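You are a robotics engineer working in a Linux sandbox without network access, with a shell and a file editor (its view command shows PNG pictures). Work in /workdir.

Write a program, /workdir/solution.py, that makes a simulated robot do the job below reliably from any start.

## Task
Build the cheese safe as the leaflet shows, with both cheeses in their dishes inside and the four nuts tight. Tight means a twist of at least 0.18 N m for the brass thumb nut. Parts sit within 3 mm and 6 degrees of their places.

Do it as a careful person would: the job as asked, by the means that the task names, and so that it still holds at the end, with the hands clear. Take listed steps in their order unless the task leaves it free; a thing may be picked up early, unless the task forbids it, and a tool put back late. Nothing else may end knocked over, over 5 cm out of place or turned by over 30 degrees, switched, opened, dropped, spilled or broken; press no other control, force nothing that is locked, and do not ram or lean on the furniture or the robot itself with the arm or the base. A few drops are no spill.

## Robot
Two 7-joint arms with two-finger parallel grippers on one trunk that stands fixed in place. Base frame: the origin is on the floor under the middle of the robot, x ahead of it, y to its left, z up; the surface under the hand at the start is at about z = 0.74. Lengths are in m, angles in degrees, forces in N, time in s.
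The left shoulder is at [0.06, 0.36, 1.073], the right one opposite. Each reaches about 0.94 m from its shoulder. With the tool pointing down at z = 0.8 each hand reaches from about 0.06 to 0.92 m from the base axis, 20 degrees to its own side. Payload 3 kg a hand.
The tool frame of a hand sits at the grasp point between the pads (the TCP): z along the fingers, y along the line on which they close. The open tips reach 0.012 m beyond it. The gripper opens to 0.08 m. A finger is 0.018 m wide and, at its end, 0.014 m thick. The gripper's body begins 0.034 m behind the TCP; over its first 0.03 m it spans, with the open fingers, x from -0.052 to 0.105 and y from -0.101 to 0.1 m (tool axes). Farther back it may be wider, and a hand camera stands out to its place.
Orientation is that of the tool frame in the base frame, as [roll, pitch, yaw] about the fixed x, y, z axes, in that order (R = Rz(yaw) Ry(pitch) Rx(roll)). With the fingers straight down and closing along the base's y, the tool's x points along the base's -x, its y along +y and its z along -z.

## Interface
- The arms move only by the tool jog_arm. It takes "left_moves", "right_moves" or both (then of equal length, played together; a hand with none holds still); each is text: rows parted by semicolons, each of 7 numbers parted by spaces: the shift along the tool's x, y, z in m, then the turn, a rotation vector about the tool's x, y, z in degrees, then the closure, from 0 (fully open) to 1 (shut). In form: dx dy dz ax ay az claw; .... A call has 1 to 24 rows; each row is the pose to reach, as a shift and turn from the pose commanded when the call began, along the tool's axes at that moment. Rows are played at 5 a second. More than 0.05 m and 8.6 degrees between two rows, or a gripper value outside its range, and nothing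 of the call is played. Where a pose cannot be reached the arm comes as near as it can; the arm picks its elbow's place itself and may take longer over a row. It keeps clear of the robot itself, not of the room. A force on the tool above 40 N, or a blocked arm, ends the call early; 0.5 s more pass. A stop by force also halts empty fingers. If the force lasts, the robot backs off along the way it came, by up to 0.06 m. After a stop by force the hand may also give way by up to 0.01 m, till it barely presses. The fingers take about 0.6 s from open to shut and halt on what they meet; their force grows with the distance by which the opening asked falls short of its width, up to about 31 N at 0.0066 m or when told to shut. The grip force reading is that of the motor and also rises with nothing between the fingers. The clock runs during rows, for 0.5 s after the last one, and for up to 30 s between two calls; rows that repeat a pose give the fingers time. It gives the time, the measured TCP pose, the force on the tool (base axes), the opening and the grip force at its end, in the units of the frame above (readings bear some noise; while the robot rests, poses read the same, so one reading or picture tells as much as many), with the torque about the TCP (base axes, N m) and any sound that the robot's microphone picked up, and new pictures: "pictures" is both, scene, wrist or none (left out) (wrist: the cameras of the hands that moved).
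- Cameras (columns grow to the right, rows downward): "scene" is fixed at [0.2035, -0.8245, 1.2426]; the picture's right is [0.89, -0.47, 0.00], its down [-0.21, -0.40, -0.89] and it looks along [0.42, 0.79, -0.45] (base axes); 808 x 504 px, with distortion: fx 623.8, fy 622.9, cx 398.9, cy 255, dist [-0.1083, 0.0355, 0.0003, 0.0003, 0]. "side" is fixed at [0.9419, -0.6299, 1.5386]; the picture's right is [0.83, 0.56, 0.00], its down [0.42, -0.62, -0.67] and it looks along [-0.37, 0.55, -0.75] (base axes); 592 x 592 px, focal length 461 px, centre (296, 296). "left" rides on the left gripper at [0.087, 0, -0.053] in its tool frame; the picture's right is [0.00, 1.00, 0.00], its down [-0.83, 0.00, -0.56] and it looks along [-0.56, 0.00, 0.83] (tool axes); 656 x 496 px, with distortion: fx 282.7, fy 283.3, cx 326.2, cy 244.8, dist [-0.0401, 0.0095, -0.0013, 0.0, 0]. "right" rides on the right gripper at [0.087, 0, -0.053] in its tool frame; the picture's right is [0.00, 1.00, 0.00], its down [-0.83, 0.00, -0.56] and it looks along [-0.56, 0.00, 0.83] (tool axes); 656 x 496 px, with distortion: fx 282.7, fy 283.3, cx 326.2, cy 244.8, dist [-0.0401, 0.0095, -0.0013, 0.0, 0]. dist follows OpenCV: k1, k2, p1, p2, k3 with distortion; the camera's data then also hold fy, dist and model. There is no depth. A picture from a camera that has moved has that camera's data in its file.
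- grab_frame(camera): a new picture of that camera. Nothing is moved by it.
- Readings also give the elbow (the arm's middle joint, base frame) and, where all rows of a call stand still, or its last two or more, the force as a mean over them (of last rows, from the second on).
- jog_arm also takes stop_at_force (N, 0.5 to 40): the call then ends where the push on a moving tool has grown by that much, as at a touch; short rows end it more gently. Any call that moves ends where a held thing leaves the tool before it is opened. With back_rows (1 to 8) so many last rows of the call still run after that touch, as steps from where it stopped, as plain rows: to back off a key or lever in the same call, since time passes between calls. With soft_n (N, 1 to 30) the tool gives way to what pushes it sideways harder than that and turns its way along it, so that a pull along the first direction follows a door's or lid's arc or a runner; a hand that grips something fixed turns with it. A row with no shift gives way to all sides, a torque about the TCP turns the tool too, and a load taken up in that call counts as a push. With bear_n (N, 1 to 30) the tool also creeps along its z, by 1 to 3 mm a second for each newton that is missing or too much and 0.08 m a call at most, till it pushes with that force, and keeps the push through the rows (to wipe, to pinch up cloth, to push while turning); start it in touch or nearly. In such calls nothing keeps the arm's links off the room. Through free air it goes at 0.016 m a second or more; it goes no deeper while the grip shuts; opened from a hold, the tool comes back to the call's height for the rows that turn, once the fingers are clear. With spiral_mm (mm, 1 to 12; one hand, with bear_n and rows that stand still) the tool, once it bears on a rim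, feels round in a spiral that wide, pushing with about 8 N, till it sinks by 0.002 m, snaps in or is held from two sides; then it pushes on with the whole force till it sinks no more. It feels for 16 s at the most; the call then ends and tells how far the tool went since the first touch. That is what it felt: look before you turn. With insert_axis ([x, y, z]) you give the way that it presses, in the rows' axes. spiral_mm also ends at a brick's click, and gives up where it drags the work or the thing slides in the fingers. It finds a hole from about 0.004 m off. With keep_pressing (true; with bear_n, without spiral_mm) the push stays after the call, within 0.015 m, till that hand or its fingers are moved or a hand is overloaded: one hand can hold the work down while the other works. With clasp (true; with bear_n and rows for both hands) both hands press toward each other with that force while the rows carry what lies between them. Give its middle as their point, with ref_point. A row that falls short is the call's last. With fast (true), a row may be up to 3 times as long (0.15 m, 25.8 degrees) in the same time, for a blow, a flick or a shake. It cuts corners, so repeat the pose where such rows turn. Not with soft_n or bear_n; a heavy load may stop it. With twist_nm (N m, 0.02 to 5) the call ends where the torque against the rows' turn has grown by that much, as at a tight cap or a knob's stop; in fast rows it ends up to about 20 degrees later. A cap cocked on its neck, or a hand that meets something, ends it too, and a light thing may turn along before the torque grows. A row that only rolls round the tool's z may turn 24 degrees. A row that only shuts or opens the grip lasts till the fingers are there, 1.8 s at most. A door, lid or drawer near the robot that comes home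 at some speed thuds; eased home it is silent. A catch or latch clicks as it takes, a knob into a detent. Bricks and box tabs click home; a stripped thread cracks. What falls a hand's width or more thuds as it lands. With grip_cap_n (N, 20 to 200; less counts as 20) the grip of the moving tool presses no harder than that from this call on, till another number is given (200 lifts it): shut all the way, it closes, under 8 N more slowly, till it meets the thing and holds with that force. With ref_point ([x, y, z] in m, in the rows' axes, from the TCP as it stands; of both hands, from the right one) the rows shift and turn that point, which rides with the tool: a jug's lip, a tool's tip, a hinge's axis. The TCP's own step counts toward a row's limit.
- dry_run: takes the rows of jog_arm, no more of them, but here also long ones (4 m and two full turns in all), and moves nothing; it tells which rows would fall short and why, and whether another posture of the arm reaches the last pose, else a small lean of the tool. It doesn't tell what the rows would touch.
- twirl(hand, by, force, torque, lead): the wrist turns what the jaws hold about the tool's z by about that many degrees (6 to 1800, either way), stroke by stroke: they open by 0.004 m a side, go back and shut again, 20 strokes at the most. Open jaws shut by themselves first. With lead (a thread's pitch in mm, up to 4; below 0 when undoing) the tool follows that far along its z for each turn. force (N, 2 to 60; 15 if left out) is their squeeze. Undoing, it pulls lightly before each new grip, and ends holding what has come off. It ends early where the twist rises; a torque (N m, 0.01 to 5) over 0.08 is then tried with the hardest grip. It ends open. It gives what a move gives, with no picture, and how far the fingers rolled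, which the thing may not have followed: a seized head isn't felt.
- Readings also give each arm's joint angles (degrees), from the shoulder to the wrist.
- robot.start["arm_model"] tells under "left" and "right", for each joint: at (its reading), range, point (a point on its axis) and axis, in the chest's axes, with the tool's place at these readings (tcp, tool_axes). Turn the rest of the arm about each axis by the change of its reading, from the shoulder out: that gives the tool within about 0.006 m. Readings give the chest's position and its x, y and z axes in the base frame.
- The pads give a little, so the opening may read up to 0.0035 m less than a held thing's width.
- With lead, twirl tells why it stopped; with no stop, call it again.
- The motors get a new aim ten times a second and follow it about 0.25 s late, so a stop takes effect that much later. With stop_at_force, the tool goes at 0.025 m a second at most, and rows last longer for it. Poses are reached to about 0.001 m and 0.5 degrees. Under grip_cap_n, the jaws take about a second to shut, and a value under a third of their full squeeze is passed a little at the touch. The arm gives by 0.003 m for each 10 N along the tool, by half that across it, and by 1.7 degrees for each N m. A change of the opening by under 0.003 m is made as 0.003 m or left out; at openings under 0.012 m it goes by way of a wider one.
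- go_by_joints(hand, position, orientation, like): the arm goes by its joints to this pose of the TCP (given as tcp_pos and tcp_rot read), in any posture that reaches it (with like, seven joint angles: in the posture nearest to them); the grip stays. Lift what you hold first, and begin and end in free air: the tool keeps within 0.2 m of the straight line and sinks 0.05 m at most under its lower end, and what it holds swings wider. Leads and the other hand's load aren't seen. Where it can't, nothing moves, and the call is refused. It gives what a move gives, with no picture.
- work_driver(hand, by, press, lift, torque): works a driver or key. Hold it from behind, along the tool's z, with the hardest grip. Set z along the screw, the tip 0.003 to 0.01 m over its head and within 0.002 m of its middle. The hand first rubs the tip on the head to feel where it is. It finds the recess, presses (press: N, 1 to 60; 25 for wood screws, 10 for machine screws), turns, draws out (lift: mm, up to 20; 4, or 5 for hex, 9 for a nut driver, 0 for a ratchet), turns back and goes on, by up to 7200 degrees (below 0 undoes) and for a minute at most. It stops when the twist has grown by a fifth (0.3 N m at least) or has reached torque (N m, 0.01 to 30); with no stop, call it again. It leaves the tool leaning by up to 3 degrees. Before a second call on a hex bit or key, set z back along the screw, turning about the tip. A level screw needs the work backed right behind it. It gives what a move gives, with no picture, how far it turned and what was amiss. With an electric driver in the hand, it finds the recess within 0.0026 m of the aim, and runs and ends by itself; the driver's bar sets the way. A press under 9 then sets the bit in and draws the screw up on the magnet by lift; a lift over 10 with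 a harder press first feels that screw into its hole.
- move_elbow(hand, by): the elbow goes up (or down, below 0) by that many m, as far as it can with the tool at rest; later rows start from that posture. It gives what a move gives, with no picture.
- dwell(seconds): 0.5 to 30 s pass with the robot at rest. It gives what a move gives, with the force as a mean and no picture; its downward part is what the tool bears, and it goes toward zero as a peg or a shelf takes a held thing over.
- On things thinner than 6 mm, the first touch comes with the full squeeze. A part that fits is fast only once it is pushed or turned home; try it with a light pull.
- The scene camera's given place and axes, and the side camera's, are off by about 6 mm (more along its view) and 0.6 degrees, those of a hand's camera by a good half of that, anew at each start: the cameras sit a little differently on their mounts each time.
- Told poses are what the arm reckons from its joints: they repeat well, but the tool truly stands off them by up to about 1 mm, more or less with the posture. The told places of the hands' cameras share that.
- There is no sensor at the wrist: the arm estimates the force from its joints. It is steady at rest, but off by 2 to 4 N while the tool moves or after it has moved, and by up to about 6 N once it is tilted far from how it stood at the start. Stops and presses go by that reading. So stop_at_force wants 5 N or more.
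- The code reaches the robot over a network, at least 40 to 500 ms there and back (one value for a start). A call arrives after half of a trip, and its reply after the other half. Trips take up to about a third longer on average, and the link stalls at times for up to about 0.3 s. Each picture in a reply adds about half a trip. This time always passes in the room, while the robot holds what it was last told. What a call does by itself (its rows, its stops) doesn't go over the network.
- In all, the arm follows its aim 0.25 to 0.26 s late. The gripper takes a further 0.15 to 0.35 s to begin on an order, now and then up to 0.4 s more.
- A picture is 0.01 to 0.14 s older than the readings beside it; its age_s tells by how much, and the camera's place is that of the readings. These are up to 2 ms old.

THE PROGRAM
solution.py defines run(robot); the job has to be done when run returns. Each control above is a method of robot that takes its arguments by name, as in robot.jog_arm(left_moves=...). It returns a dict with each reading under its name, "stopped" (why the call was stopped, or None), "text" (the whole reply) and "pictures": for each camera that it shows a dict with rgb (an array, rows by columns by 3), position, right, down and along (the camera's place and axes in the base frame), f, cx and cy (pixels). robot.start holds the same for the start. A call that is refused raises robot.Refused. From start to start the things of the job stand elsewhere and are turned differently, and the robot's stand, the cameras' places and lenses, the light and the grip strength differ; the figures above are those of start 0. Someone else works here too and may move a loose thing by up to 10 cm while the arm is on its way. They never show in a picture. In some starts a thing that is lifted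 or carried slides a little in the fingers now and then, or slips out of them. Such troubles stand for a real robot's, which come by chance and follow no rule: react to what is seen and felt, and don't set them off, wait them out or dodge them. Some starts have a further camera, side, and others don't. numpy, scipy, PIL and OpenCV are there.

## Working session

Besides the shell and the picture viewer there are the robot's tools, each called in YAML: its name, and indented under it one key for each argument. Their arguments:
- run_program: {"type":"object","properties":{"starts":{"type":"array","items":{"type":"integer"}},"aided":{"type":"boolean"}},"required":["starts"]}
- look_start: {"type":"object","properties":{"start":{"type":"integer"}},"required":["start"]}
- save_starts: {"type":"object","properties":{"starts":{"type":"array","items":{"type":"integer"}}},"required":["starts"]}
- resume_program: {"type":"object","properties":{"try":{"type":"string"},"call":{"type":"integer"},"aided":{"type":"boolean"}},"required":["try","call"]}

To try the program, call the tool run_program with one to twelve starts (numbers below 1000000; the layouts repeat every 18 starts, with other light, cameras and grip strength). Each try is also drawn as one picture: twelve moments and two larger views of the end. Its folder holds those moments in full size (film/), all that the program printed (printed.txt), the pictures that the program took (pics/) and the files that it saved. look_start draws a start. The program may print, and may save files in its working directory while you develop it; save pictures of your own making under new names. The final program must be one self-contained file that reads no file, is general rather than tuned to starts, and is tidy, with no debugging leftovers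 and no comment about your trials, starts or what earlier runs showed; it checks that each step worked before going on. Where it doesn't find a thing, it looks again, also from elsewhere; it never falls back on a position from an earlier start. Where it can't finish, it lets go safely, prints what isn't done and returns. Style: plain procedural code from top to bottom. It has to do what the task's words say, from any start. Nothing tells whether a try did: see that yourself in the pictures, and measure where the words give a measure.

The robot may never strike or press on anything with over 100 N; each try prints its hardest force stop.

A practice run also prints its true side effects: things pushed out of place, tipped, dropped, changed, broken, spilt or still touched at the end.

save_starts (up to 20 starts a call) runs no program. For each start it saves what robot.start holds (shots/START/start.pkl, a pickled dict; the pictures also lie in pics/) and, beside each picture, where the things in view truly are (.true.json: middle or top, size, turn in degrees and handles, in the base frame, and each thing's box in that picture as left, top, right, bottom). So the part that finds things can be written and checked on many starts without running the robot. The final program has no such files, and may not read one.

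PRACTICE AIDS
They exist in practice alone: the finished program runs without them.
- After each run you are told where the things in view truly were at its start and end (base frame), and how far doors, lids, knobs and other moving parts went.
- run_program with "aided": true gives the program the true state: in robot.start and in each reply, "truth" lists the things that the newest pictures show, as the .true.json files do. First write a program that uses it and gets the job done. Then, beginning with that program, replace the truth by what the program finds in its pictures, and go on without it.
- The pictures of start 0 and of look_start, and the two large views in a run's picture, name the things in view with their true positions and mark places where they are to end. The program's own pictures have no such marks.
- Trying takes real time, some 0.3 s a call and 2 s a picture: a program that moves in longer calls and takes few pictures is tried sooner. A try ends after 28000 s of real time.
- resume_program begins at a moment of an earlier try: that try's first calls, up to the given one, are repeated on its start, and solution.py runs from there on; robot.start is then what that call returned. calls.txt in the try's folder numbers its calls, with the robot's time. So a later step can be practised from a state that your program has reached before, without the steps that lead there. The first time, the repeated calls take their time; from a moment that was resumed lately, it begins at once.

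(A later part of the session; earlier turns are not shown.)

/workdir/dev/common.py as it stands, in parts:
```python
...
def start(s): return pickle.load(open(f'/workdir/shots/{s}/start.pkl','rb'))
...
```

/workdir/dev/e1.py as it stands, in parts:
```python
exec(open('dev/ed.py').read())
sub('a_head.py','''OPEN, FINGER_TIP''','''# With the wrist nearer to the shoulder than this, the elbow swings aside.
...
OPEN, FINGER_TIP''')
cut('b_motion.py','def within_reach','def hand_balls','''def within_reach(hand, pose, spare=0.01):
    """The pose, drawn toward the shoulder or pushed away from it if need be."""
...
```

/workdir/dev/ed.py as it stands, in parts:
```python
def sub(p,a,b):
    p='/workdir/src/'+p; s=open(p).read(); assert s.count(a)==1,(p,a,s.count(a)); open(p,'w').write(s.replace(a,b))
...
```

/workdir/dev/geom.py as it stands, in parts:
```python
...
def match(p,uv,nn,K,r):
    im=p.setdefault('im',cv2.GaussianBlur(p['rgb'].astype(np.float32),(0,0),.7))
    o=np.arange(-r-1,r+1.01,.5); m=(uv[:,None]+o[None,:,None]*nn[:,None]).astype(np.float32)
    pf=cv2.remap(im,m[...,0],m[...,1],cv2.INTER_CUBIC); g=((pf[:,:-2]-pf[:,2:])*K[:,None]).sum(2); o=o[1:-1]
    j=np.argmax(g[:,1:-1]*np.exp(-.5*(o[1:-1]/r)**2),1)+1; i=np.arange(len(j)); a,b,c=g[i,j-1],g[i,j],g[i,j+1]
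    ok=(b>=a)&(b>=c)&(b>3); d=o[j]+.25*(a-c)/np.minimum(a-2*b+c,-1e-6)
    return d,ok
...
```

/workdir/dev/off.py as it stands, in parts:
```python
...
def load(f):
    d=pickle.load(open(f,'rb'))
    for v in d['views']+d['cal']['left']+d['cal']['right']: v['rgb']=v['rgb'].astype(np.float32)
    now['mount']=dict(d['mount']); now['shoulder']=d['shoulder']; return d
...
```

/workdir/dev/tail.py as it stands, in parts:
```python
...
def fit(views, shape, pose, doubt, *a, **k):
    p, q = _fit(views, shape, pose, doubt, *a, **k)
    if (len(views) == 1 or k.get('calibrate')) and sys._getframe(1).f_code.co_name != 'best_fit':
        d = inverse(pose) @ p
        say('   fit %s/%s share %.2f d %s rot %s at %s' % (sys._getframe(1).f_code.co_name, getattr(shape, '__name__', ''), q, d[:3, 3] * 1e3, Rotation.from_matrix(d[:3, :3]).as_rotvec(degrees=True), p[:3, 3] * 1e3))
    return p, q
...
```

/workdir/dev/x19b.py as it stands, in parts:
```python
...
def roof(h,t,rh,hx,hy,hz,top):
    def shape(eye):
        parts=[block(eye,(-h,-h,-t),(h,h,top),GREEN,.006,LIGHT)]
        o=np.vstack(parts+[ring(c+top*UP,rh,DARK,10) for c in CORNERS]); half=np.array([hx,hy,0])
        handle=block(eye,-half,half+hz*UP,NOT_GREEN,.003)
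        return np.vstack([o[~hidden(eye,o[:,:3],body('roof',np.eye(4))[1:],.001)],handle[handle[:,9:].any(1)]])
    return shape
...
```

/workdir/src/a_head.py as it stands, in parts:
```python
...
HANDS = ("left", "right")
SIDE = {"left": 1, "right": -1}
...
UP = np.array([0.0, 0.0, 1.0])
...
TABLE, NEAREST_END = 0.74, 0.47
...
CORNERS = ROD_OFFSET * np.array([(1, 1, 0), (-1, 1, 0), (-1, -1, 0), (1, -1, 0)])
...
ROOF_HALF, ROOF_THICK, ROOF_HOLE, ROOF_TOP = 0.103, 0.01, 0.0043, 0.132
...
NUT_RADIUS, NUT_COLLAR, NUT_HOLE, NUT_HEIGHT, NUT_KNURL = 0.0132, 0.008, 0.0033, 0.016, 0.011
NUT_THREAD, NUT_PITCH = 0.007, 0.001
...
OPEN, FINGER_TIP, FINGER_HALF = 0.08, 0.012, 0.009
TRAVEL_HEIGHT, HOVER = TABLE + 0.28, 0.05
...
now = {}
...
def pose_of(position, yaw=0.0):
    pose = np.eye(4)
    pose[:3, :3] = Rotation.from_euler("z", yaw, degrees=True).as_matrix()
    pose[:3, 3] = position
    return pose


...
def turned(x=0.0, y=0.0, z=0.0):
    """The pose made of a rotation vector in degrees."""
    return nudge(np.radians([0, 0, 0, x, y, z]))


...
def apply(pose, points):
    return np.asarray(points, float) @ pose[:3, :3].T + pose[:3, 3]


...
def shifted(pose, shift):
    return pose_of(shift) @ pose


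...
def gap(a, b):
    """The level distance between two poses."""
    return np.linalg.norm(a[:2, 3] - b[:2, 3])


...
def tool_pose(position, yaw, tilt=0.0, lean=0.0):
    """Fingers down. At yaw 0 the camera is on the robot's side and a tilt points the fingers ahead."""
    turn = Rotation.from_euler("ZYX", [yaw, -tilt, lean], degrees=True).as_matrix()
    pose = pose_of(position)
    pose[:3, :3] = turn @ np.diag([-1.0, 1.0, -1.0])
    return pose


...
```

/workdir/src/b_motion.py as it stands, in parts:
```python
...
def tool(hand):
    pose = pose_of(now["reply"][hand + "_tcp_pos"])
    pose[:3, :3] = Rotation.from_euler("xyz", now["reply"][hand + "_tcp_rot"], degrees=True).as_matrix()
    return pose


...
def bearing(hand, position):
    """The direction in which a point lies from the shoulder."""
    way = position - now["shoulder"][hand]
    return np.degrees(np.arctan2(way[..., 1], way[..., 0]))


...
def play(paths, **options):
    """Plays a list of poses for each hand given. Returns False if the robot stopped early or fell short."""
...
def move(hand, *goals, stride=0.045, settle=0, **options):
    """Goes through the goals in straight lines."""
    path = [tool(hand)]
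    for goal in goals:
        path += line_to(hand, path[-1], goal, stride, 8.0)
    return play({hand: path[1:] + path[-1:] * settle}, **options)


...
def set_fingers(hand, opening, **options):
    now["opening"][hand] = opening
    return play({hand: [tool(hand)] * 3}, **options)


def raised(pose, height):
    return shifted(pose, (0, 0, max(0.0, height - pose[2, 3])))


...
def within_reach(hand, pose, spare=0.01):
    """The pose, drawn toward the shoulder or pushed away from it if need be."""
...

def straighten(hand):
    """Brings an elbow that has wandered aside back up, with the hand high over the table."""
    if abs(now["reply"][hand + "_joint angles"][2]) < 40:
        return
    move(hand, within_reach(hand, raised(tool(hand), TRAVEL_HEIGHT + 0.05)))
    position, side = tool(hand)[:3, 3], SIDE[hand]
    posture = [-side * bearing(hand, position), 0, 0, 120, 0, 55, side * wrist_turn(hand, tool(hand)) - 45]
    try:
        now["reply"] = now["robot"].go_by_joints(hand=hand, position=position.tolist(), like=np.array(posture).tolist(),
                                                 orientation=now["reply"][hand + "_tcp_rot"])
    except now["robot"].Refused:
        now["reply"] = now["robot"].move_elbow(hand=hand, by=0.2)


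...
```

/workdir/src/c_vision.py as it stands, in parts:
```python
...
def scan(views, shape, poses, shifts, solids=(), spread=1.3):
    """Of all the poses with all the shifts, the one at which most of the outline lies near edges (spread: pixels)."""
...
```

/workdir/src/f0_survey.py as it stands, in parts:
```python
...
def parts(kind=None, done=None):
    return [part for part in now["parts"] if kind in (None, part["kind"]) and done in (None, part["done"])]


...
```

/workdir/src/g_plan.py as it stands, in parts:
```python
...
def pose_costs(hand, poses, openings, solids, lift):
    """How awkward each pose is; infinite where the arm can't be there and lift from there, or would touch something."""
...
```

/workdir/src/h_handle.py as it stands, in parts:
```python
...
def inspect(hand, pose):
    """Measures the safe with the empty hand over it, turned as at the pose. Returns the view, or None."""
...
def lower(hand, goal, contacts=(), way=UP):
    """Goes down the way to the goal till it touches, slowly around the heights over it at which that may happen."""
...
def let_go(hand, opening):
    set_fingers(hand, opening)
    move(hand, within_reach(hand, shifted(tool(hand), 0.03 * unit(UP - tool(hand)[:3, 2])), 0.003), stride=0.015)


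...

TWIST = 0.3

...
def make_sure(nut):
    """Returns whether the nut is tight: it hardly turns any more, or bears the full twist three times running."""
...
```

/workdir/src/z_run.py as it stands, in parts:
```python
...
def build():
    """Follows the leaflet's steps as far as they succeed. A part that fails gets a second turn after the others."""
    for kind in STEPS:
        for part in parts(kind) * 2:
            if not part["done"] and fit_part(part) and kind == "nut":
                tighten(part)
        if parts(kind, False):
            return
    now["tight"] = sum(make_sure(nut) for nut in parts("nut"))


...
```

resume_program:
  try: "037_start611"
  call: 453
  aided: true

```text
start 611: the program ran to its end; ended at 2212 s after 224 calls; force stops 0; side effects: none; picture: runs/039_start611/film.png
truly, at the start (base frame, m): cheese safe base middle [0.665, -0.078, 0.813], turned -88.0 degrees; corner post middle [0.567, 0.288, 0.802], turned -95.0 degrees; corner post middle [0.562, 0.23, 0.802], turned -95.0 degrees; corner post middle [0.557, 0.172, 0.802], turned -5.0 degrees; corner post middle [0.551, 0.114, 0.802], turned 85.0 degrees; gauze panel middle [0.699, 0.247, 0.798], turned -113.0 degrees; gauze panel middle [0.743, 0.229, 0.798], turned -113.0 degrees; gauze panel middle [0.787, 0.21, 0.798], turned -113.0 degrees; back board middle [0.832, 0.192, 0.798], turned -113.0 degrees; small cured cheese middle [0.495, -0.155, 0.759], turned 133.0 degrees; small cured cheese middle [0.665, -0.532, 0.759], turned -129.0 degrees; cheese safe roof middle [0.719, -0.331, 0.758], turned -96.0 degrees; brass thumb nut middle [0.444, -0.4, 0.748], turned 66.0 degrees; brass thumb nut middle [0.536, -0.609, 0.748],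 turned -48.0 degrees; brass thumb nut middle [0.468, -0.245, 0.748], turned -9.0 degrees; brass thumb nut middle [0.812, 0.049, 0.748], turned -37.0 degrees
truly, at the end (base frame, m): cheese safe base middle [0.557, -0.077, 0.813], turned -78.0 degrees; corner post middle [0.654, -0.14, 0.812], turned 102.0 degrees; corner post middle [0.493, -0.174, 0.812], turned 12.0 degrees; corner post middle [0.459, -0.013, 0.812], turned -77.0 degrees; corner post middle [0.62, 0.02, 0.812], turned -168.0 degrees; gauze panel middle [0.573, -0.158, 0.814], turned -168.0 degrees; gauze panel middle [0.54, 0.003, 0.814], turned 12.0 degrees; gauze panel middle [0.477, -0.094, 0.814], turned -78.0 degrees; back board middle [0.637, -0.06, 0.814], turned -78.0 degrees; small cured cheese middle [0.551, -0.045, 0.783], turned -157.0 degrees; small cured cheese middle [0.564, -0.109, 0.783], turned -146.0 degrees; cheese safe roof middle [0.557, -0.078, 0.88], turned -78.0 degrees; brass thumb nut middle [0.493, -0.174, 0.88], turned 94.0 degrees; brass thumb nut middle [0.62, 0.02, 0.88], turned 1.0 degrees; brass thumb nut middle [0.654, -0.14, 0.88], turned 9.0 degrees; brass thumb nut middle [0.46, -0.013, 0.88], turned -12.0 degrees
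done rolled None strokes None nut 93.0 z 0.8874 roof -79.0 j [10, 8, 18, 140, -5, 33, -41] 
t 0.25 rolled 0.0 strokes 0 nut 93.0 z 0.8874 roof -79.0 j [10, 8, 18, 140, -5, 33, -41] the jaws are shut, and hold nothing
open rolled None strokes None nut 4.0 z 0.8866 roof -79.0 j [8, 28, 13, 109, -9, 44, -41] 
  undone rolled None strokes None nut 151.0 z 0.8853 roof -79.0 j [8, 29, 14, 108, -9, 44, -41] 
t 0.05 rolled 106.0 strokes 3 nut 31.0 z 0.8852 roof -79.0 j [27, 28, -7, 109, 4, 44, 68] the twist at the wrist rose to the torque asked for
  undone rolled None strokes None nut -178.0 z 0.8859 roof -79.0 j [7, 28, 14, 109, -10, 44, -41] 
t 0.10 rolled 150.0 strokes 3 nut 21.0 z 0.8855 roof -79.0 j [25, 28, -5, 109, 3, 44, 64] the twist at the wrist rose to the torque asked for
  undone rolled None strokes None nut 165.0 z 0.8863 roof -79.0 j [7, 28, 15, 109, -10, 44, -40] 
t 0.15 rolled 149.0 strokes 3 nut 15.0 z 0.8859 roof -79.0 j [26, 28, -6, 109, 4, 44, 70] the twist at the wrist rose to the torque asked for
  undone rolled None strokes None nut 151.0 z 0.8857 roof -79.0 j [6, 29, 15, 108, -10, 44, -40] 
t 0.20 rolled 149.0 strokes 3 nut 10.0 z 0.8854 roof -79.0 j [26, 28, -6, 109, 4, 44, 75] the twist at the wrist rose to the torque asked for
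  undone rolled None strokes None nut 151.0 z 0.8857 roof -79.0 j [6, 29, 15, 108, -10, 44, -39] 
t 0.25 rolled 149.0 strokes 3 nut 8.0 z 0.8856 roof -79.0 j [26, 28, -7, 109, 5, 44, 76] the twist at the wrist rose to the torque asked for
  undone rolled None strokes None nut 151.0 z 0.8856 roof -78.0 j [6, 29, 15, 108, -10, 44, -40] 
t 0.30 rolled 149.0 strokes 3 nut 7.0 z 0.8855 roof -78.0 j [27, 28, -7, 108, 5, 44, 78] the twist at the wrist rose to the torque asked for
  undone rolled None strokes None nut 152.0 z 0.8862 roof -79.0 j [6, 29, 15, 108, -10, 44, -40] 
t 0.20 rolled 149.0 strokes 3 nut 11.0 z 0.8854 roof -79.0 j [26, 28, -6, 109, 4, 44, 74] the twist at the wrist rose to the torque asked for
  undone rolled None strokes None nut 152.0 z 0.8857 roof -78.0 j [6, 29, 15, 109, -10, 44, -40] 
t 0.25 rolled 149.0 strokes 3 nut 9.0 z 0.8858 roof -78.0 j [26, 28, -6, 108, 4, 44, 75] the twist at the wrist rose to the torque asked for
[529] SLIP None 2.4s [array([ 488.6, -122.8,  887.9])]
[533] twirl STOPPED the jaws are shut, and hold nothing
[546] twirl STOPPED the jaws are shut, and hold nothing
[559] twirl STOPPED the jaws are shut, and hold nothing
[566] scan_wide
END t=2212 calls 677 views 37 cpu 3
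```

```bash
cd /workdir && cut -c1-420 runs/039_start611/printed.txt | head -20; grep -n "\[5[0-3][0-9]\]" runs/039_start611/log.txt | cut -c1-200 | head; sed -n '515,535p' runs/039_start611/calls.txt | cut -c1-260
```

```text
open rolled None strokes None nut 88.0 z 0.8868 roof -87.0 j [6, 9, 22, 140, -6, 32, -41] 
{'name': 'brass thumb nut', 'centre': [0.489, -0.127, 0.88], 'size': [0.027, 0.027, 0.016], 'yaw': 88.0, 'tilt': 0, 'foot_top_z': [0.872, 0.888]}
  undone rolled None strokes None nut -159.0 z 0.8867 roof -87.0 j [6, 9, 21, 140, -5, 32, -42] 
t 0.05 rolled 82.0 strokes 3 nut 114.0 z 0.8866 roof -87.0 j [15, 8, 13, 140, -3, 32, 40] the twist at the wrist rose to the torque asked for
  undone rolled None strokes None nut -98.0 z 0.8869 roof -87.0 j [8, 9, 20, 139, -6, 33, -40] 
t 0.10 rolled 183.0 strokes 4 nut 100.0 z 0.8854 roof -87.0 j [3, 9, 24, 140, -6, 32, -91] the twist at the wrist rose to the torque asked for
  undone rolled None strokes None nut -112.0 z 0.8870 roof -87.0 j [9, 9, 19, 140, -5, 32, -41] 
t 0.15 rolled 144.0 strokes 4 nut 104.0 z 0.8862 roof -87.0 j [7, 8, 21, 140, -5, 32, -67] the twist at the wrist rose to the torque asked for
  undone rolled None strokes None nut -108.0 z 0.8869 roof -86.0 j [10, 9, 18, 140, -5, 32, -41] 
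t 0.20 rolled 144.0 strokes 4 nut 94.0 z 0.8864 roof -87.0 j [10, 8, 18, 140, -5, 32, -40] the twist at the wrist rose to the torque asked for
  undone rolled None strokes None nut -114.0 z 0.8864 roof -87.0 j [10, 8, 18, 140, -5, 32, -42] 
t 0.25 rolled 183.0 strokes 4 nut 83.0 z 0.8854 roof -88.0 j [7, 8, 20, 140, -6, 32, -72] the twist at the wrist rose to the torque asked for
  undone rolled None strokes None nut 89.0 z 0.8866 roof -83.0 j [10, 8, 18, 140, -4, 32, -42] 
t 0.30 rolled 0.0 strokes 0 nut 86.0 z 0.8871 roof -85.0 j [10, 8, 18, 140, -5, 32, -42] the jaws are shut, and hold nothing
  undone rolled None strokes None nut 93.0 z 0.8866 roof -79.0 j [10, 8, 18, 140, -5, 32, -42] 
t 0.20 rolled 0.0 strokes 0 nut 93.0 z 0.8865 roof -79.0 j [10, 8, 18, 140, -5, 32, -42] the jaws are shut, and hold nothing
  undone rolled None strokes None nut 93.0 z 0.8874 roof -79.0 j [10, 8, 18, 140, -5, 33, -41] 
t 0.25 rolled 0.0 strokes 0 nut 93.0 z 0.8874 roof -79.0 j [10, 8, 18, 140, -5, 33, -41] the jaws are shut, and hold nothing
open rolled None strokes None nut 4.0 z 0.8866 roof -79.0 j [8, 28, 13, 109, -9, 44, -41] 
  undone rolled None strokes None nut 151.0 z 0.8853 roof -79.0 j [8, 29, 14, 108, -9, 44, -41] 
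9:[507] twirl stop: the twist at the wrist rose to the torque asked for {'fingers rolled': 144.0}
10:[507] twirl ['fingers rolled: 144.0', 'strokes: 4']
11:[520] twirl stop: the twist at the wrist rose to the torque asked for {'fingers rolled': 183.0}
12:[520] twirl ['fingers rolled: 183.0', 'strokes: 4']
13:[529] EVENT SLIP None 2.4s [array([ 488.6, -122.8,  887.9])]
14:[529] stopped in row 7 (right hand): the held thing left the tool; the commanded pose is now the measured one
15:[533] EVENT twirl STOPPED the jaws are shut, and hold nothing
16:[533] twirl ['fingers rolled: 0.0', 'strokes: 0']
515 1756.5 s jog_arm
516 1759.3 s jog_arm
517 1761.3 s jog_arm
518 1764.2 s jog_arm
519 1764.3 s grab_frame
520 1790.4 s twirl
521 1790.5 s grab_frame
522 1792.2 s jog_arm
523 1793.8 s jog_arm
524 1795.5 s jog_arm
525 1798.3 s jog_arm
526 1800.6 s jog_arm
527 1803.4 s jog_arm
528 1805.0 s jog_arm
529 1807.4 s jog_arm
530 1809.3 s jog_arm
531 1811.5 s jog_arm
532 1811.6 s grab_frame
533 1814.4 s twirl
534 1814.5 s grab_frame
535 1816.8 s jog_arm
```

```bash
cd /workdir && cat > dev/tw.py <<'EOF'
import re,sys,glob
for d in sorted(sum([glob.glob('runs/%s_*'%a) for a in sys.argv[1:]],[])):
    try: L=open(d+'/log.txt').read().split('\n')
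    except: continue
    out=[];last=None;stop=set()
    for l in L:
        m=re.match(r'\[(\d+)\] twirl stop: the twist',l)
        if m: stop.add(int(m.group(1)))
        m=re.match(r"\[(\d+)\] twirl \['fingers rolled: ([-\d.]+)', 'strokes: (\d+)",l)
        if m:
            c=int(m.group(1))
            if last is not None and c!=last+1: out.append('|')
            out.append('%d/%s%s'%(float(m.group(2)),m.group(3),'*' if c in stop else '')); last=c
    print(d[5:],' '.join(out))
EOF
python3 dev/tw.py 035 037; ls runs | cut -c1-3 | uniq | tr '\n' ' '
```

```text
035_start600 1040/7 900/6 281/4* | 401/8 880/6 900/6 21/2* | 1040/7 900/6 274/4* | 1080/7 900/6 184/4* | 1/2* | 183/4* | 181/4* | 1/2* | 1/2* | 359/8 21/2*
035_start601 1070/7 900/6 224/4* | 1040/7 900/6 249/4* | 1050/7 930/6 223/4* | 1040/7 900/6 274/4* | 21/2* | 1/2* | 135/4* | 39/2* | 2/2*
035_start602 1040/7 900/6 249/4* | 1040/7 900/6 249/4* | 1040/7 910/6 239/4* | 1050/7 900/6 215/4* | 22/2* | 2/2* | 49/2* | 39/2* | 181/4* | 1/2*
035_start603 1050/7 900/6 231/4* | 1080/7 900/6 183/4* | 1080/7 900/6 183/4* | 1070/7 900/6 184/4* | 1/2* | 9/2* | 1/2* | 21/2*
035_start604 1050/7 890/6 249/4* | 1070/7 900/6 223/4* | 1050/7 900/6 249/4* | 1040/7 910/6 274/4* | 40/2* | 12/2* | 11/2* | 2/2*
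035_start605 1040/7 900/6 224/4* | 1080/7 900/6 185/4* | 1040/7 900/6 249/4* | 1050/7 900/6 256/4* | 12/2* | 2/2* | 38/2* | 222/7* | 459/5* | 1/2*
035_start606 1080/7 900/6 184/4* | 1080/7 900/6 223/4* | 1070/7 900/6 223/4* | 1040/7 900/6 256/4* | 17/2* | 2/2* | 2/2* | 39/2* | 30/2*
035_start607 1040/7 900/6 281/4* | 1080/7 900/6 213/4* | 1080/7 890/6 223/4* | 1050/7 890/6 249/4* | 145/5* | 180/5* | 186/5* | 411/10* | 54/2* | 11/2* | 352/10* | 11/2* | 39/2*
035_start608 1070/7 900/6 208/4* | 1040/7 910/6 274/4* | 1070/7 900/6 223/4* | 1080/7 900/6 223/4* | 237/4* | 1/2* | 21/2* | 11/2* | 2/2*
037_start609 1050/7 900/6 223/4* | 1040/7 900/6 248/4* | 1070/7 900/6 223/4* | 1040/7 900/6 274/4* | 1/2* | 22/2* | 2/2* | 11/2*
037_start610 1040/7 900/6 249/4* | 1050/7 900/6 223/4* | 1040/7 900/6 249/4* | 1090/7 900/6 223/4* | 2/2* | 22/2* | 39/2* | 230/5* | 610/7 532/8* | 251/7*
037_start611 1050/7 890/6 249/4* | 1070/7 900/6 249/4* | 1050/7 930/6 223/4* | 1060/7 900/6 223/4* | 11/2* | 210/5* | 207/5* | 206/5* | 334/7* | 182/5* | 2/2* | 354/11 2/5
037_start612 1080/7 900/6 184/4* | 1040/7 900/6 239/4* | 1050/7 900/6 239/4* | 1080/7 900/6 223/4* | 1/2* | 12/2* | 39/2* | 0/2*
037_start613 1070/7 900/6 223/4* | 1070/7 795/7 | 1080/7 900/6 222/4* | 1080/7 890/6 194/4* | 1/2* | 280/4* | 64/3* | 21/2* | 139/3* | 541/7 2/5
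037_start614 1080/7 900/6 223/4* | 1060/7 890/6 234/4* | 1050/7 900/6 234/4* | 1070/7 900/6 223/4* | 45/2* | 36/2* | 37/2* | 11/2* | 216/4* | 1/2*
037_start615 1080/7 900/6 184/4* | 1050/7 890/6 255/4* | 1080/7 900/6 | 1040/7 900/6 249/4* | 45/2* | 38/2* | 1/2* | 213/4* | 11/2* | 48/2* | 45/2* | 144/4*
037_start616 1050/7 900/6 239/4* | 1070/7 900/6 223/4* | 1050/7 900/6 249/4* | 1040/7 940/6 230/4* | 1/2* | 23/2* | 30/2* | 2/2*
037_start617 1040/7 900/6 249/4* | 1070/7 900/6 223/4* | 1050/7 900/6 249/4* | 1040/7 900/6 260/4* | 39/2* | 2/2* | 22/2* | 1/2*
037_start618 1050/7 910/6 242/4* | 1060/7 890/6 230/4* | 1060/7 900/6 223/4*
037_start619 1070/7 900/6 223/4* | 1040/7 900/6 248/4* | 1050/7 930/6 222/4* | 1040/7 900/6 274/4* | 0/2* | 30/2* | 36/2* | 2/2*
037_start620 1040/7 900/6 249/4* | 1040/7 900/6 249/4* | 1040/7 910/6 256/4* | 1050/7 900/6 231/4* | 2/2* | 43/2* | 145/5* | 11/2* | 1/2*
002 003 004 005 006 007 008 009 010 011 012 013 014 015 016 017 018 019 020 021 022 023 024 025 026 027 028 029 030 031 032 033 034 035 036 037 038 039 
```

```bash
cd /workdir && sed -n '300,330p' runs/037_start611/log.txt | cut -c1-260; grep -E "^\[?(50[3-9]|51[0-9])\b" runs/037_start611/track.txt | cut -c1-240; grep -n "GRIP_DEPTH =" -A2 src/*.py; grep -n "ROOF_TOP\b.*=" src/a_head.py; grep -n "TRAVEL_HEIGHT.*=" src/a_head.py
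```

```text
[502]    fit find_safe/roof_outline share 0.83 d [-0.7  0.  -1.1] rot [ 0.  0. -0.] at [565.9 -42.8 870.9]
[502]    fit find_safe/tips_outline share 0.00 d [0. 0. 0.] rot [0. 0. 0.] at [565.8 -42.2 738.9]
[502]    fit tighten/nut_outline share 0.84 d [0.  0.  0.2] rot [0. 0. 0.] at [484.1  40.1 887.1]
[502] CHECKPOINT tighten nut t=1824
[505] twirl ['fingers rolled: 354.0', 'strokes: 11']
[506] EVENT twirl STOPPED the arm has no room for the strokes
[506] twirl ['fingers rolled: 2.0', 'strokes: 5']
[508] jog_arm ['right hand out of reach, approached as far as the arm can: row 1 (row 1: joint 7 at its end (1 is at the shoulder); short by 0.015 m and 0.0 degrees)']
[509] jog_arm ['right hand out of reach, approached as far as the arm can: row 1 (row 1: joint 7 at its end (1 is at the shoulder); short by 0.031 m and 0.0 degrees)']
[510]    fit find_safe/roof_outline share 0.71 d [-0.5  0.1 -1.3] rot [0.  0.  0.2] at [566.8 -43.2 870.7]
[510]    fit find_safe/tips_outline share 0.00 d [0. 0. 0.] rot [ 0.  0. -0.] at [566.7 -42.6 738.7]
[510]    fit tighten/nut_outline share 0.79 d [0.6 0.1 0.6] rot [ 0.  0. -0.] at [650.   38.6 887.3]
[510] EVENT tighten nut FAILED
[510] CHECKPOINT tighten nut t=1931
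[511] jog_arm ['right hand out of reach, approached as far as the arm can: row 1 (row 1: joint 7 at its end (1 is at the shoulder); short by 0.002 m and 8.0 degrees)']
[513] jog_arm ['right hand out of reach, approached as far as the arm can: row 1 (row 1: joint 7 at its end (1 is at the shoulder); short by 0.015 m and 0.0 degrees)']
[514] jog_arm ['right hand out of reach, approached as far as the arm can: row 1 (row 1: joint 7 at its end (1 is at the shoulder); short by 0.031 m and 0.0 degrees)']
[515]    fit find_safe/roof_outline share 0.73 d [-1.1  0.  -1.4] rot [ 0.  0. -0.] at [566.8 -43.3 870.6]
[515]    fit find_safe/tips_outline share 0.00 d [0. 0. 0.] rot [0. 0. 0.] at [566.7 -42.7 738.6]
[515]    fit tighten/nut_outline share 0.78 d [0.6 0.1 0.7] rot [0. 0. 0.] at [649.9  38.5 887.3]
[515] EVENT tighten nut FAILED
[515] CHECKPOINT tighten nut t=1936
[516] jog_arm ['right hand out of reach, approached as far as the arm can: row 1 (row 1: joint 7 at its end (1 is at the shoulder); short by 0.002 m and 8.0 degrees)']
[518] jog_arm ['right hand out of reach, approached as far as the arm can: row 1 (row 1: joint 7 at its end (1 is at the shoulder); short by 0.015 m and 0.0 degrees)']
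[519] jog_arm ['right hand out of reach, approached as far as the arm can: row 1 (row 1: joint 7 at its end (1 is at the shoulder); short by 0.031 m and 0.0 degrees)']
[520]    fit find_safe/roof_outline share 0.70 d [-1.  -0.  -1.4] rot [0. 0. 0.] at [566.8 -43.3 870.6]
[520]    fit find_safe/tips_outline share 0.00 d [-0.  0.  0.] rot [ 0.  0. -0.] at [566.7 -42.7 738.6]
[520]    fit tighten/nut_outline share 0.83 d [0.7 0.  0.7] rot [ 0.  0. -0.] at [650.   38.6 887.3]
[520] EVENT tighten nut FAILED
[520] CHECKPOINT tighten nut t=1942
[521] jog_arm ['right hand out of reach, approached as far as the arm can: row 1 (row 1: joint 7 at its end (1 is at the shoulder); short by 0.002 m and 8.0 degrees)']
503 move r t=1825.8 p [648.   40.2 906. ] rot [ 179.9    0.  -100.9] w 44.7 F [1.2 0.5 3.5] elbow [ 265 -195 1266] q [ 42  39 -10  86   7  55 -49]
504 lower r t=1827.2 p [648.8  39.3 885.6] rot [ 179.9    0.  -101. ] w 44.7 F [2.1 1.7 2.8] elbow [ 270 -192 1259] q [ 41  41  -9  87   8  53 -49]
505 g r t=1892.1 p [650.5  39.4 888.5] rot [179.7   0.7  63.1] w 41.8 F [ 1.5 -0.7  4.6] elbow [ 184  -62 1121] q [ 82  79 -82  81  77  84 120]
506 g r t=1927.4 p [650.4  39.3 888.4] rot [179.8   0.6  62.7] w 25.8 F [ 2.5 -0.8  5.1] elbow [ 183  -61 1116] q [ 82  80 -83  81  79  85 120]
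507 set_fingers r t=1929.2 p [650.4  39.2 888.4] rot [179.9   0.6  62.7] w 44.7 F [ 1.7 -0.8  5.1] elbow [ 183  -60 1115] q [ 82  80 -83  81  79  85 120]
508 move r t=1930.1 p [650.4  39.2 888.4] rot [179.9   0.6  62.7] w 44.7 F [ 1.8 -0.8  5.1] elbow [ 183  -60 1115] q [ 82  80 -83  81  79  85 120]
509 move r t=1931.4 p [650.4  39.2 888.4] rot [179.9   0.6  62.7] w 79.8 F [ 1.8 -0.7  5.1] elbow [ 183  -60 1115] q [ 82  80 -83  81  79  85 120]
511 move r t=1933.0 p [650.4  39.2 888.4] rot [179.9   0.6  62.7] w 44.7 F [ 1.8 -0.9  5. ] elbow [ 183  -60 1115] q [ 82  80 -83  81  79  85 120]
512 set_fingers r t=1934.2 p [650.4  39.2 888.4] rot [179.9   0.6  62.7] w 44.7 F [ 1.8 -0.8  5. ] elbow [ 183  -60 1115] q [ 82  80 -83  81  79  85 120]
513 move r t=1935.1 p [650.4  39.2 888.4] rot [179.9   0.6  62.7] w 44.7 F [ 1.8 -0.8  5. ] elbow [ 183  -60 1115] q [ 82  80 -83  81  79  85 120]
514 move r t=1936.4 p [650.4  39.2 888.4] rot [179.9   0.6  62.7] w 79.8 F [ 1.8 -0.8  5. ] elbow [ 183  -60 1115] q [ 82  80 -83  81  79  85 120]
516 move r t=1938.1 p [650.4  39.2 888.4] rot [179.9   0.6  62.7] w 44.7 F [ 1.7 -0.8  5. ] elbow [ 183  -60 1115] q [ 82  80 -83  81  79  85 120]
517 set_fingers r t=1939.3 p [650.4  39.2 888.4] rot [179.9   0.6  62.7] w 44.7 F [ 1.7 -0.7  5.1] elbow [ 183  -60 1115] q [ 82  80 -83  81  79  85 120]
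518 move r t=1940.2 p [650.4  39.2 888.4] rot [179.9   0.6  62.7] w 44.7 F [ 1.8 -0.8  5. ] elbow [ 183  -60 1115] q [ 82  80 -83  81  79  85 120]
519 move r t=1941.5 p [650.4  39.2 888.4] rot [179.9   0.6  62.7] w 79.8 F [ 1.7 -0.8  5. ] elbow [ 183  -60 1115] q [ 82  80 -83  81  79  85 120]
src/g_plan.py:5:GRIP_DEPTH = {"cheese": 0.014, "post": 0.005, "panel": 0.008, "board": 0.008, "roof": -0.017, "nut": 0.001}
src/g_plan.py-6-SYMMETRY = {"cheese": 15, "post": 360, "panel": 180, "board": 180, "roof": 180, "nut": 15}
src/g_plan.py-7-LIFT = {"cheese": 0.05, "post": 0.13, "panel": 0.11, "board": 0.11, "roof": 0.05, "nut": 0.05}
25:ROOF_HALF, ROOF_THICK, ROOF_HOLE, ROOF_TOP = 0.103, 0.01, 0.0043, 0.132
39:TRAVEL_HEIGHT, HOVER = TABLE + 0.28, 0.05
```

```bash
cd /workdir && sed -n 1,330p src/h_handle.py
```

```text
# ---------------------------------------------------------------- keeping track of the safe

def safe_outline(eye):
    """The base and the posts on it."""
    posts = [moved(post_outline, inverse(now["base"]) @ part["pose"])(eye) for part in parts("post", True)]
    return np.vstack([base_outline(eye)] + posts)


def move_safe(motion):
    for part in parts(done=True):
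        part["pose"] = motion @ part["pose"]
    now["base"] = motion @ now["base"]


def cores(group):
    """The parts' boxes, shrunk so that they don't hide their own outlines."""
    return [(frame, half - 0.0025) for frame, half in bodies(group)]


def find_safe(view, solids=()):
    """Measures the safe, first where it was last seen and then further around. Returns whether it was found."""
    roofs = parts("roof", True)
    shape, before = (roof_outline, roofs[0]["pose"]) if roofs else (safe_outline, now["base"])
    level = pose_of((*before[:2, 3], TABLE + ROOF_TOP * len(roofs)), yaw_of(before))
    for wide in (False, True):
        guess = scan_wide([view], shape, level, solids) if wide else level
        motion = guess @ inverse(level)
        hiding = [(motion @ frame, half) for frame, half in cores(parts("nut" if roofs else None, True))] + list(solids)
        pose, share = fit([view], shape, scan_near([view], shape, guess, 0.008, 1, hiding),
                          (0.002, 0.002, 0.001, 0, 0, 1), (3, 2, 1.5), hiding)
        if share > 0.5:
            move_safe(pose @ inverse(before))
            if roofs:
                play_in_holes = (0.0007, 0.0007, 0, 0, 0, 0.3)
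                now["base"] = fit([view], tips_outline, now["base"], play_in_holes, (3, 2, 1.5), hiding)[0]
            return True
    return False


def over_safe(hand, goal, height, aim=(-0.38, 0, 0.92), short=0.0):
    """The tool at this height, turned as at the goal, where its camera's aim falls this short of the safe's middle."""
    pose = raised(goal, height)
    eye, aim = apply(pose, now["mount"][hand][:3, 3]), pose[:3, :3] @ aim
    seen = eye + aim * (TABLE + DISH_FLOOR + CHEESE_HEIGHT - eye[2]) / aim[2]
    return within_reach(hand, shifted(pose, (now["base"][:3, 3] - seen + short * pose[:3, 0]) * (1, 1, 0)))


def inspect(hand, pose):
    """Measures the safe with the empty hand over it, turned as at the pose. Returns the view, or None."""
    now["opening"][hand] = OPEN
    for height in (0.27, 0.36):
        before = now["base"]
        goal = over_safe(hand, tool_pose(pose[:3, 3], heading(pose)), TABLE + height)
        if gap(tool(hand), before) < 0.15:
            move(hand, within_reach(hand, raised(tool(hand), TABLE + 0.21), 0.003), goal, settle=1)
        else:
            travel(hand, goal)
        view = look(hand)
        if find_safe(view) and (height > 0.3 or gap(now["base"], before) < 0.03):
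            return view
    return None


# ---------------------------------------------------------------- taking a part

ATTEMPTS, DRAGS = 12, 3


def lower(hand, goal, contacts=(), way=UP):
    """Goes down the way to the goal till it touches, slowly around the heights over it at which that may happen."""
    offset = (tool(hand) - goal)[:3, 3]
    path, height = [], offset @ way
    if np.linalg.norm(offset - height * way) > 0.01:
        return False
    while height > 0 or not path:
        slow = any(-0.006 < height - contact < 0.008 for contact in contacts)
        height = max(0.0, height - (0.002 if slow else 0.005))
        path.append(shifted(goal, height * way))
    return play({hand: path}, stop_at_force=TOUCH)


def press_on(hand, goal):
    """Lowers the fingertips onto what they should meet at the goal and presses lightly. Returns whether they met it."""
    lower(hand, shifted(goal, -0.005 * UP), (0.005, 0.012))
    return -0.004 < (tool(hand) - goal)[2, 3] < 0.008 and move(hand, shifted(tool(hand), -0.0012 * UP), settle=1)


def holding(hand, across):
    return abs(width(hand) - across + 0.001) < 0.003


def still_holding(plan):
    play({plan["hand"]: [tool(plan["hand"])] * 3})
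    return holding(plan["hand"], plan["grip"]["width"])


def let_go(hand, opening):
    set_fingers(hand, opening)
    move(hand, within_reach(hand, shifted(tool(hand), 0.03 * unit(UP - tool(hand)[:3, 2])), 0.003), stride=0.015)


def viewpoint(part, plan):
    """Where the hand stops to look before it takes the part. A panel shows best from a little aside."""
    hand, pick = plan["hand"], part["pose"] @ plan["pick"]
    aside = pick[:3, 1] * np.sign(pick[:3, 1] @ (now["shoulder"][hand] - pick[:3, 3]))
    poses = [shifted(pick, HOVER * UP + 0.025 * aside), shifted(pick, HOVER * UP)]
    roomy = clearances(hand, poses[:1], plan["grip"]["opening"], obstacles()).min() > 0.005
    return within_reach(hand, poses[0] if part["kind"] in FLAT and roomy else poses[1], 0.003)


def grasp(part, plan):
    """From the viewpoint, takes hold of the part and draws it up. Returns whether it came along."""
    kind, hand, grip, goal = part["kind"], plan["hand"], plan["grip"], part["pose"] @ plan["pick"]
    way = unit(UP - goal[2, 1] * goal[:3, 1])
    way = UP if grip["shallow"] else way
    if (move(hand, shifted(goal, 0.025 * way), settle=2, stop_at_force=2 * TOUCH)
            and (press_on(hand, goal) if grip["shallow"] else lower(hand, goal, way=way))):
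        set_fingers(hand, 0.0, grip_cap_n=20 if kind == "cheese" else 200)
        if (holding(hand, grip["width"]) and move(hand, shifted(goal, 0.03 * UP), stride=0.01)
                and move(hand, shifted(goal, LIFT[kind] * UP))):
            return True
        if still_holding(plan):
            lower(hand, goal)
    let_go(hand, grip["opening"])
    part["lost"] = True
    return False


def take(part, plan):
    """Looks at the part from close by and picks it up. Returns False if it isn't as planned, or didn't come along."""
    kind, hand, before = part["kind"], plan["hand"], part["pose"]
    now["opening"][hand] = plan["grip"]["opening"]
    now["tried"].append((hand, plan["grip"]["key"]))
    if not travel(hand, viewpoint(part, plan)):
        now["tried"] += now["tried"][-1:] * 2
        return False
    view = look(hand)
    pose, share = standing(kind, [view], before, obstacles(part), 0.003 if kind == "board" else 0.008)
    part["lost"] = share < (0.35 if kind == "board" or len(now["tried"]) > 2 else 0.45)
    if part["lost"]:
        return False
    if kind == "post" and lean_of(pose) < 30:
        pose = grooves_along_xy([view], pose)
        pose = right_way_up(view, pose) if gap(pose, part["home"]) > 0.005 else pose
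    part["pose"] = pose
    return (pose[:3, :3] * before[:3, :3]).sum(0).min() > 0.9 and grasp(part, plan)


# ---------------------------------------------------------------- putting a part down

# The heights at which the parts first meet the safe as they come down.
ENTRY = {"cheese": DISH_RIM, "post": ROD_TOP, "panel": PLATE_TOP + POST_LENGTH, "board": PLATE_TOP + POST_LENGTH,
         "roof": ROD_TOP, "nut": ROD_TOP}


def load_of(kind, held):
    """Points around the held part's underside, in the tool's frame."""
    return apply(held, footprint(0.02) / 0.02 * (*HALVES[kind], 0) - HEIGHTS[kind] * UP)


def in_hand(view, kind, held):
    """The pose of the held part in the tool's frame. It may have slid or swung between the pads."""
    frame, outline, turn = view["tool"], moved(OUTLINES[kind], held), 0 if kind in ROUND else 0.5
    swings = [frame @ turned(y=pitch) for pitch in (range(-12, 13) if kind in FLAT else range(-9, 10, 3))]
    slides = np.array(list(itertools.product(np.arange(-8, 9), [0], np.arange(-3, 11)))) @ frame[:3, :3].T / 1000
    near, far = (fit([view], outline, guess, (0.002, 0.0005, 0.002, turn, 2, turn), (6, 3, 2, 1.5))
                 for guess in (frame, scan([view], outline, swings, slides, spread=2)))
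    return inverse(frame) @ (far if far[1] > near[1] + 0.15 else near)[0] @ held


def bring_down(hand, goal, contacts, feel):
    """Lowers the held part. With feel, the hand searches around where it meets a rim. Returns whether it got down."""
    aim = goal
    for _ in range(3):
        lower(hand, shifted(aim, -0.001 * UP), contacts)
        if tool(hand)[2, 3] - goal[2, 3] < 0.003:
            return True
        if not feel or gap(tool(hand), goal) > 0.005 or width(hand) < 0.002:
            break
        play({hand: [tool(hand)] * 2}, bear_n=8, spiral_mm=4, insert_axis=(-tool(hand)[2, :3]).tolist())
        aim = shifted(goal, (tool(hand) - goal)[:3, 3] * (1, 1, 0))
    return False


def set_down(part, plan, target):
    """Carries the held part to the target, or as near as it gets, and lets go. Returns whether it stands there."""
    kind, hand = part["kind"], plan["hand"]
    above = within_reach(hand, shifted(target @ inverse(plan["held"]), LIFT[kind] * UP), 0.003)
    load = load_of(kind, plan["held"])
    if holding(hand, plan["grip"]["width"]) and (travel(hand, above, load) or still_holding(plan)):
        plan["held"] = in_hand(look(hand), kind, plan["held"])
        goal = target @ inverse(plan["held"])
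        move(hand, shifted(goal, (LIFT[kind] - 0.02) * UP), settle=1)
        if still_holding(plan):
            below = shifted(tool(hand), (goal - tool(hand))[2, 3] * UP)
            bring_down(hand, goal if gap(goal, below) < 0.005 else below, (0.002, 0.025), kind in FLAT)
    pose = tool(hand) @ plan["held"]
    part["lost"] = distance(pose, target) > 0.003 or lean_of(target) > 10 or not still_holding(plan)
    part["pose"] = pose if part["lost"] else target
    let_go(hand, plan["grip"]["opening"])
    return not part["lost"]


def corner_first(seat, held, entry):
    """Tool poses that bring one lower corner of a panel into its groove, then swing the other one in."""
    end = np.sign(held[0, 0])
    corner = pose_of((end * PANEL_HALF, 0, -PANEL_HEIGHT))
    steps = ((-0.003, 0.012, 4), (-0.003, -0.006, 4), (0.002, -0.006, 4), (0.002, -0.008, 0), (0, -0.02, 0))
    return [seat @ corner @ nudge((end * out, 0, entry + height, 0, end * np.radians(pitch), 0))
            @ inverse(corner) @ inverse(held) for out, height, pitch in steps]


def insert(kind, hand, seat, held, feel):
    """Lowers the held part into its seat. Returns whether it got all the way down."""
    goal, entry = seat @ inverse(held), TABLE + ENTRY[kind] + HEIGHTS[kind] - seat[2, 3]
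    way = corner_first(seat, held, entry) if kind in FLAT else [shifted(goal, (entry + 0.012) * UP)]
    if not move(hand, raised(way[0], tool(hand)[2, 3]), way[0], settle=1):
        return False
    if way[1:] and not move(hand, *way[1:], stride=0.002, stop_at_force=TOUCH):
        return False
    return bring_down(hand, goal, (entry, 0.004), feel) or kind in FLAT and tool(hand)[2, 3] - goal[2, 3] < 0.006


def watch_pose(kind, hand, above, held):
    """Where the hand stops to see the safe and its load. A panel's lower corner shows best against a cheese."""
    if kind in FLAT:
        corner = apply(held, (np.sign(held[0, 0]) * PANEL_HALF, 0, -PANEL_HEIGHT))
        return over_safe(hand, above, 0.0, corner - now["mount"][hand][:3, 3], 0.048)
    return above if kind == "roof" else over_safe(hand, above, TABLE + 0.26 * (kind == "nut"))


def put(part, plan, seat):
    """Brings the held part to a seat, given in the base's frame. Returns whether it went in."""
    kind, hand = part["kind"], plan["hand"]
    rise = max(ROD_TOP, ROOF_TOP + HANDLE_HEIGHT * (kind == "nut")) + HEIGHTS[kind] - seat[2, 3] + 0.025
    for attempt in range(3):
        above = shifted(now["base"] @ seat @ inverse(plan["held"]), rise * UP)
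        watch = watch_pose(kind, hand, above, plan["held"])
        if attempt:
            arrived = move(hand, raised(tool(hand), above[2, 3]), stride=0.01) and move(hand, watch, settle=1)
        else:
            arrived = travel(hand, watch, load_of(kind, plan["held"]))
        if arrived:
            view, feel = look(hand), attempt > 0 and kind not in ("cheese", *FLAT)
            plan["held"] = in_hand(view, kind, plan["held"])
            if ((kind == "roof" or find_safe(view, body(kind, tool(hand) @ plan["held"])))
                    and insert(kind, hand, now["base"] @ seat, plan["held"], feel)
                    and holding(hand, plan["grip"]["width"])):
                return True
        if not still_holding(plan):
            return False
    move(hand, raised(tool(hand), above[2, 3]), stride=0.01)
    return False


def to_seat(part, plan):
    """Picks the part up and puts it into the plan's seat, or else back to where it was."""
    seat = inverse(now["base"]) @ plan["target"]
    if take(part, plan):
        origin = part["pose"] @ plan["pick"] @ plan["held"]
        if put(part, plan, seat):
            let_go(plan["hand"], plan["grip"]["opening"])
            part["pose"] = now["base"] @ seat
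        else:
            set_down(part, plan, origin)


def seat_of(kind, pose):
    """The free seat that a part at this pose is in, or None."""
    for seat in free_seats(kind):
        turn = wrap(yaw_of(pose) - yaw_of(seat), SYMMETRY[kind])
        if gap(pose, seat) < 0.003 and distance(pose, seat) < 0.004 and lean_of(pose) < 6 and abs(turn) < 8:
            return seat
    return None


def sits(part):
    """If the part should be in a seat, looks whether it is. Then it counts as done."""
    kind, hand, seat = part["kind"], nearest_hand(part["pose"]), seat_of(part["kind"], part["pose"])
    if seat is None:
        return False
    part["pose"], part["done"] = seat, True
    view, solids = inspect(hand, tool(hand)), cores(parts(done=True))
    part["done"] = False
    if view is not None:
        doubt = (0.002 * (kind not in FLAT), 0.002, 0.002, 0, 0, 2 * (kind not in ROUND))
        pose, share = fit([view], OUTLINES[kind], part["pose"], doubt, (6, 3, 2, 1.5), solids)
        pose = grooves_along_xy([view], pose) if kind == "post" else pose
        part["done"] = share > 0.3 and seat_of(kind, pose) is not None
        part["pose"] = part["pose"] if part["done"] else pose
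    return part["done"]


def plan_to_ease(part, keep_clear=()):
    """A plan that leaves the part where it is easier to take: upright if that can be done, or else lying."""
    kind = part["kind"]
    if kind in FLAT:
        slots = [home for home in empty_homes(part) if gap(home, part["pose"]) > 0.01]
        for _ in range(2):
            if plan := plan_for(part, slots, grips(kind)) or plan_for(part, resting_poses(part, 0), grips(kind)):
                return plan
            part["pose"] = part["pose"] @ flip_of(kind)
        return None
    slants = [slant for slant in (0, 90, 180) if abs(slant - lean_of(part["pose"]) + 45) < 90]
    plans = (plan_for(part, resting_poses(part, slant, keep_clear), grips(kind)) for slant in slants)
    return next((plan for plan in plans if plan), None)


def drag(part):
    """Presses on a part that the fingers can't get round, and slides it toward more room. Returns False if it can't."""
    plan = plan_to_drag(part)
    if plan:
        hand, goal, shift = plan
        now["opening"][hand] = 0.0
        if travel(hand, within_reach(hand, shifted(goal, HOVER * UP), 0.003)) and press_on(hand, goal):
            move(hand, shifted(tool(hand), shift), stride=0.005, stop_at_force=2 * TOUCH)
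        part["pose"], part["lost"] = shifted(part["pose"], (tool(hand) - goal)[:3, 3] * (1, 1, 0)), True
        let_go(hand, 0.0)
    return bool(plan)


def fit_part(part):
    """Takes a part to a free seat, by way of the table if need be. Returns whether it sits there."""
    kind, now["tried"], drags = part["kind"], [], 0
    for attempt in itertools.count():
        if part["lost"] and not find_again(part):
            return False
        if sits(part) or attempt == ATTEMPTS:
            return part["done"]
        if kind == "roof":
```

```bash
cd /workdir && cp -r src src_bak6 && cat dev/ed.py && grep -n "FINGER_TIP.*=" src/a_head.py && cat > /tmp/e.py <<'EOF'
exec(open('dev/ed.py').read())
s=open('src/h_handle.py').read()
i=s.index('TWIST = 0.3')
s=s[:i]+'''TWIST, PROOF_TWIST = 0.3, 0.24


def screw_down(hand, twist, turn):
    """Turns the nut between the fingers, by that much at most. Returns whether it came to bear the twist."""
    while turn > 6 and tool(hand)[2, 3] > TABLE + ROOF_TOP + FINGER_TIP:
        now["reply"] = now["robot"].twirl(hand=hand, by=min(turn, 1800), lead=1000 * NUT_PITCH, torque=twist, force=30)
        if now["reply"]["stopped"]:
            return "twist" in now["reply"]["stopped"]
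        turn -= max(240, abs(now["reply"]["fingers rolled"]))
    return False


def tighten(nut, twist):
    """Screws a nut down its rod. Returns whether it bore the twist and is seen to be down on the roof."""
    corner = CORNERS[np.argmin(np.linalg.norm(apply(now["base"], CORNERS) - nut["pose"][:3, 3], axis=1))]
    top = nut["pose"][:3, 3] + 0.0005 * UP
    poses = {hand: tool_pose(top, bearing(hand, top) - 45 * SIDE[hand]) for hand in HANDS}
    costs = {hand: pose_costs(hand, poses[hand], 0.045, [], 0.05)[0] for hand in HANDS}
    hand = min(HANDS, key=lambda hand: costs[hand] + 3 * gap(tool(hand), nut["pose"]))
    if gap(tool(hand), now["base"]) > 0.15 and inspect(hand, poses[hand]) is None:
        return False
    down = pose_of(corner + (ROOF_TOP + NUT_HEIGHT) * UP)
    turn = 240 + 360 * max(0.0, (nut["pose"] - now["base"] @ down)[2, 3]) / NUT_PITCH
    goal = shifted(poses[hand], (apply(now["base"], corner) - top) * (1, 1, 0))
    now["opening"][hand] = 0.045
    tight = (move(hand, shifted(goal, 0.04 * UP), shifted(goal, 0.02 * UP), settle=1) and lower(hand, goal)
             and screw_down(hand, twist, turn))
    let_go(hand, 0.045)
    view = inspect(hand, tool(hand))
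    if view is None:
        return False
    down = now["base"] @ down
    pose, share = fit([view], nut_outline, scan([view], nut_outline, [down], np.arange(-2, 12)[:, None] * 0.001 * UP),
                      (0.0007, 0.0007, 0.002, 0, 0, 0), (3, 2, 1.5))
    nut["pose"] = shifted(down, (pose - down)[2, 3] * UP)
    return tight and share > 0.4 and (pose - down)[2, 3] < 0.002

'''
open('src/h_handle.py','w').write(s)
sub('h_handle.py','''    set_fingers(hand, opening)
    move(hand, within_reach(hand, shifted(tool(hand), 0.03''','''    set_fingers(hand, opening)
    unwind(hand)
    move(hand, within_reach(hand, shifted(tool(hand), 0.03''')
sub('z_run.py','tighten(part)','tighten(part, TWIST)')
sub('z_run.py','sum(make_sure(nut) for nut in parts("nut"))','sum(any(tighten(nut, PROOF_TWIST) for _ in range(3)) for nut in parts("nut"))')
sub('b_motion.py','''def straighten(hand):''','''def unwind(hand):
    """Rolls back a wrist that has come to the end of its range, where it keeps the arm from moving."""
    wound = now["reply"][hand + "_joint angles"][6] + 45
    if abs(wound) > 160:
        play({hand: [tool(hand) @ turned(z=SIDE[hand] * np.sign(wound) * angle) for angle in range(8, 90, 8)]})


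def straighten(hand):''')
sub('b_motion.py','''    if abs(now["reply"][hand + "_joint angles"][2]) < 40:
        return
    move(hand, within_reach(hand, raised(tool(hand), TRAVEL_HEIGHT + 0.05)))
    position''','''    if abs(now["reply"][hand + "_joint angles"][2]) < 40:
        return
    move(hand, within_reach(hand, raised(tool(hand), TRAVEL_HEIGHT + 0.05)))
    if tool(hand)[2, 3] < TRAVEL_HEIGHT:
        now["reply"] = now["robot"].move_elbow(hand=hand, by=0.2)
        return
    position''')
EOF
python3 /tmp/e.py; grep -n "make_sure\|tighten" dev/*.py | head -20; python3 - <<'EOF'
import pickle
s=pickle.load(open('shots/0/start.pkl','rb'))
for h in('left','right'): print(h, s['arm_model'][h]['range'])
EOF
grep -n "def wrist_turn" -A3 src/b_motion.py; grep -n "wrist_turn" src/g_plan.py
```

```text
def sub(p,a,b):
    p='/workdir/src/'+p; s=open(p).read(); assert s.count(a)==1,(p,a,s.count(a)); open(p,'w').write(s.replace(a,b))
def cut(p,a,b,new):
    """replaces from the start of a up to (not including) b; b None = to the end"""
    p='/workdir/src/'+p; s=open(p).read(); i=s.index(a); j=len(s) if b is None else s.index(b,i+1); open(p,'w').write(s[:i]+new+s[j:])
38:OPEN, FINGER_TIP, FINGER_HALF = 0.08, 0.012, 0.009
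dev/notwirl.py:1:def tighten(nut): return 1
dev/tail.py:64:for _n in ('fit_part', 'set_aside', 'tighten'): watch(_n, lambda part, *a, _n=_n, **k: (DEV.update(kind=part['kind'], part=part, stage=_n), checkpoint(_n + ' ' + part['kind'])), lambda r, part, *a, _n=_n, **k: (r is not None if _n == 'tighten' else r) or event(_n, part['kind'], 'FAILED'))
left [[-164.0, 164.0], [-99.0, 99.0], [-164.0, 164.0], [6.0, 174.0], [-164.0, 164.0], [-33.0, 179.0], [-209.0, 119.0]]
right [[-164.0, 164.0], [-99.0, 99.0], [-164.0, 164.0], [6.0, 174.0], [-164.0, 164.0], [-33.0, 179.0], [-209.0, 119.0]]
27:def wrist_turn(hand, pose):
28-    """How far the last joint is from the middle of its range at this pose."""
29-    return wrap(heading(pose) - bearing(hand, pose[..., :3, 3]) + 45 * SIDE[hand])
30-
71:    turn = np.abs(wrist_turn(hand, poses)) + 0.3 * np.maximum(0, tilt - 20)
```

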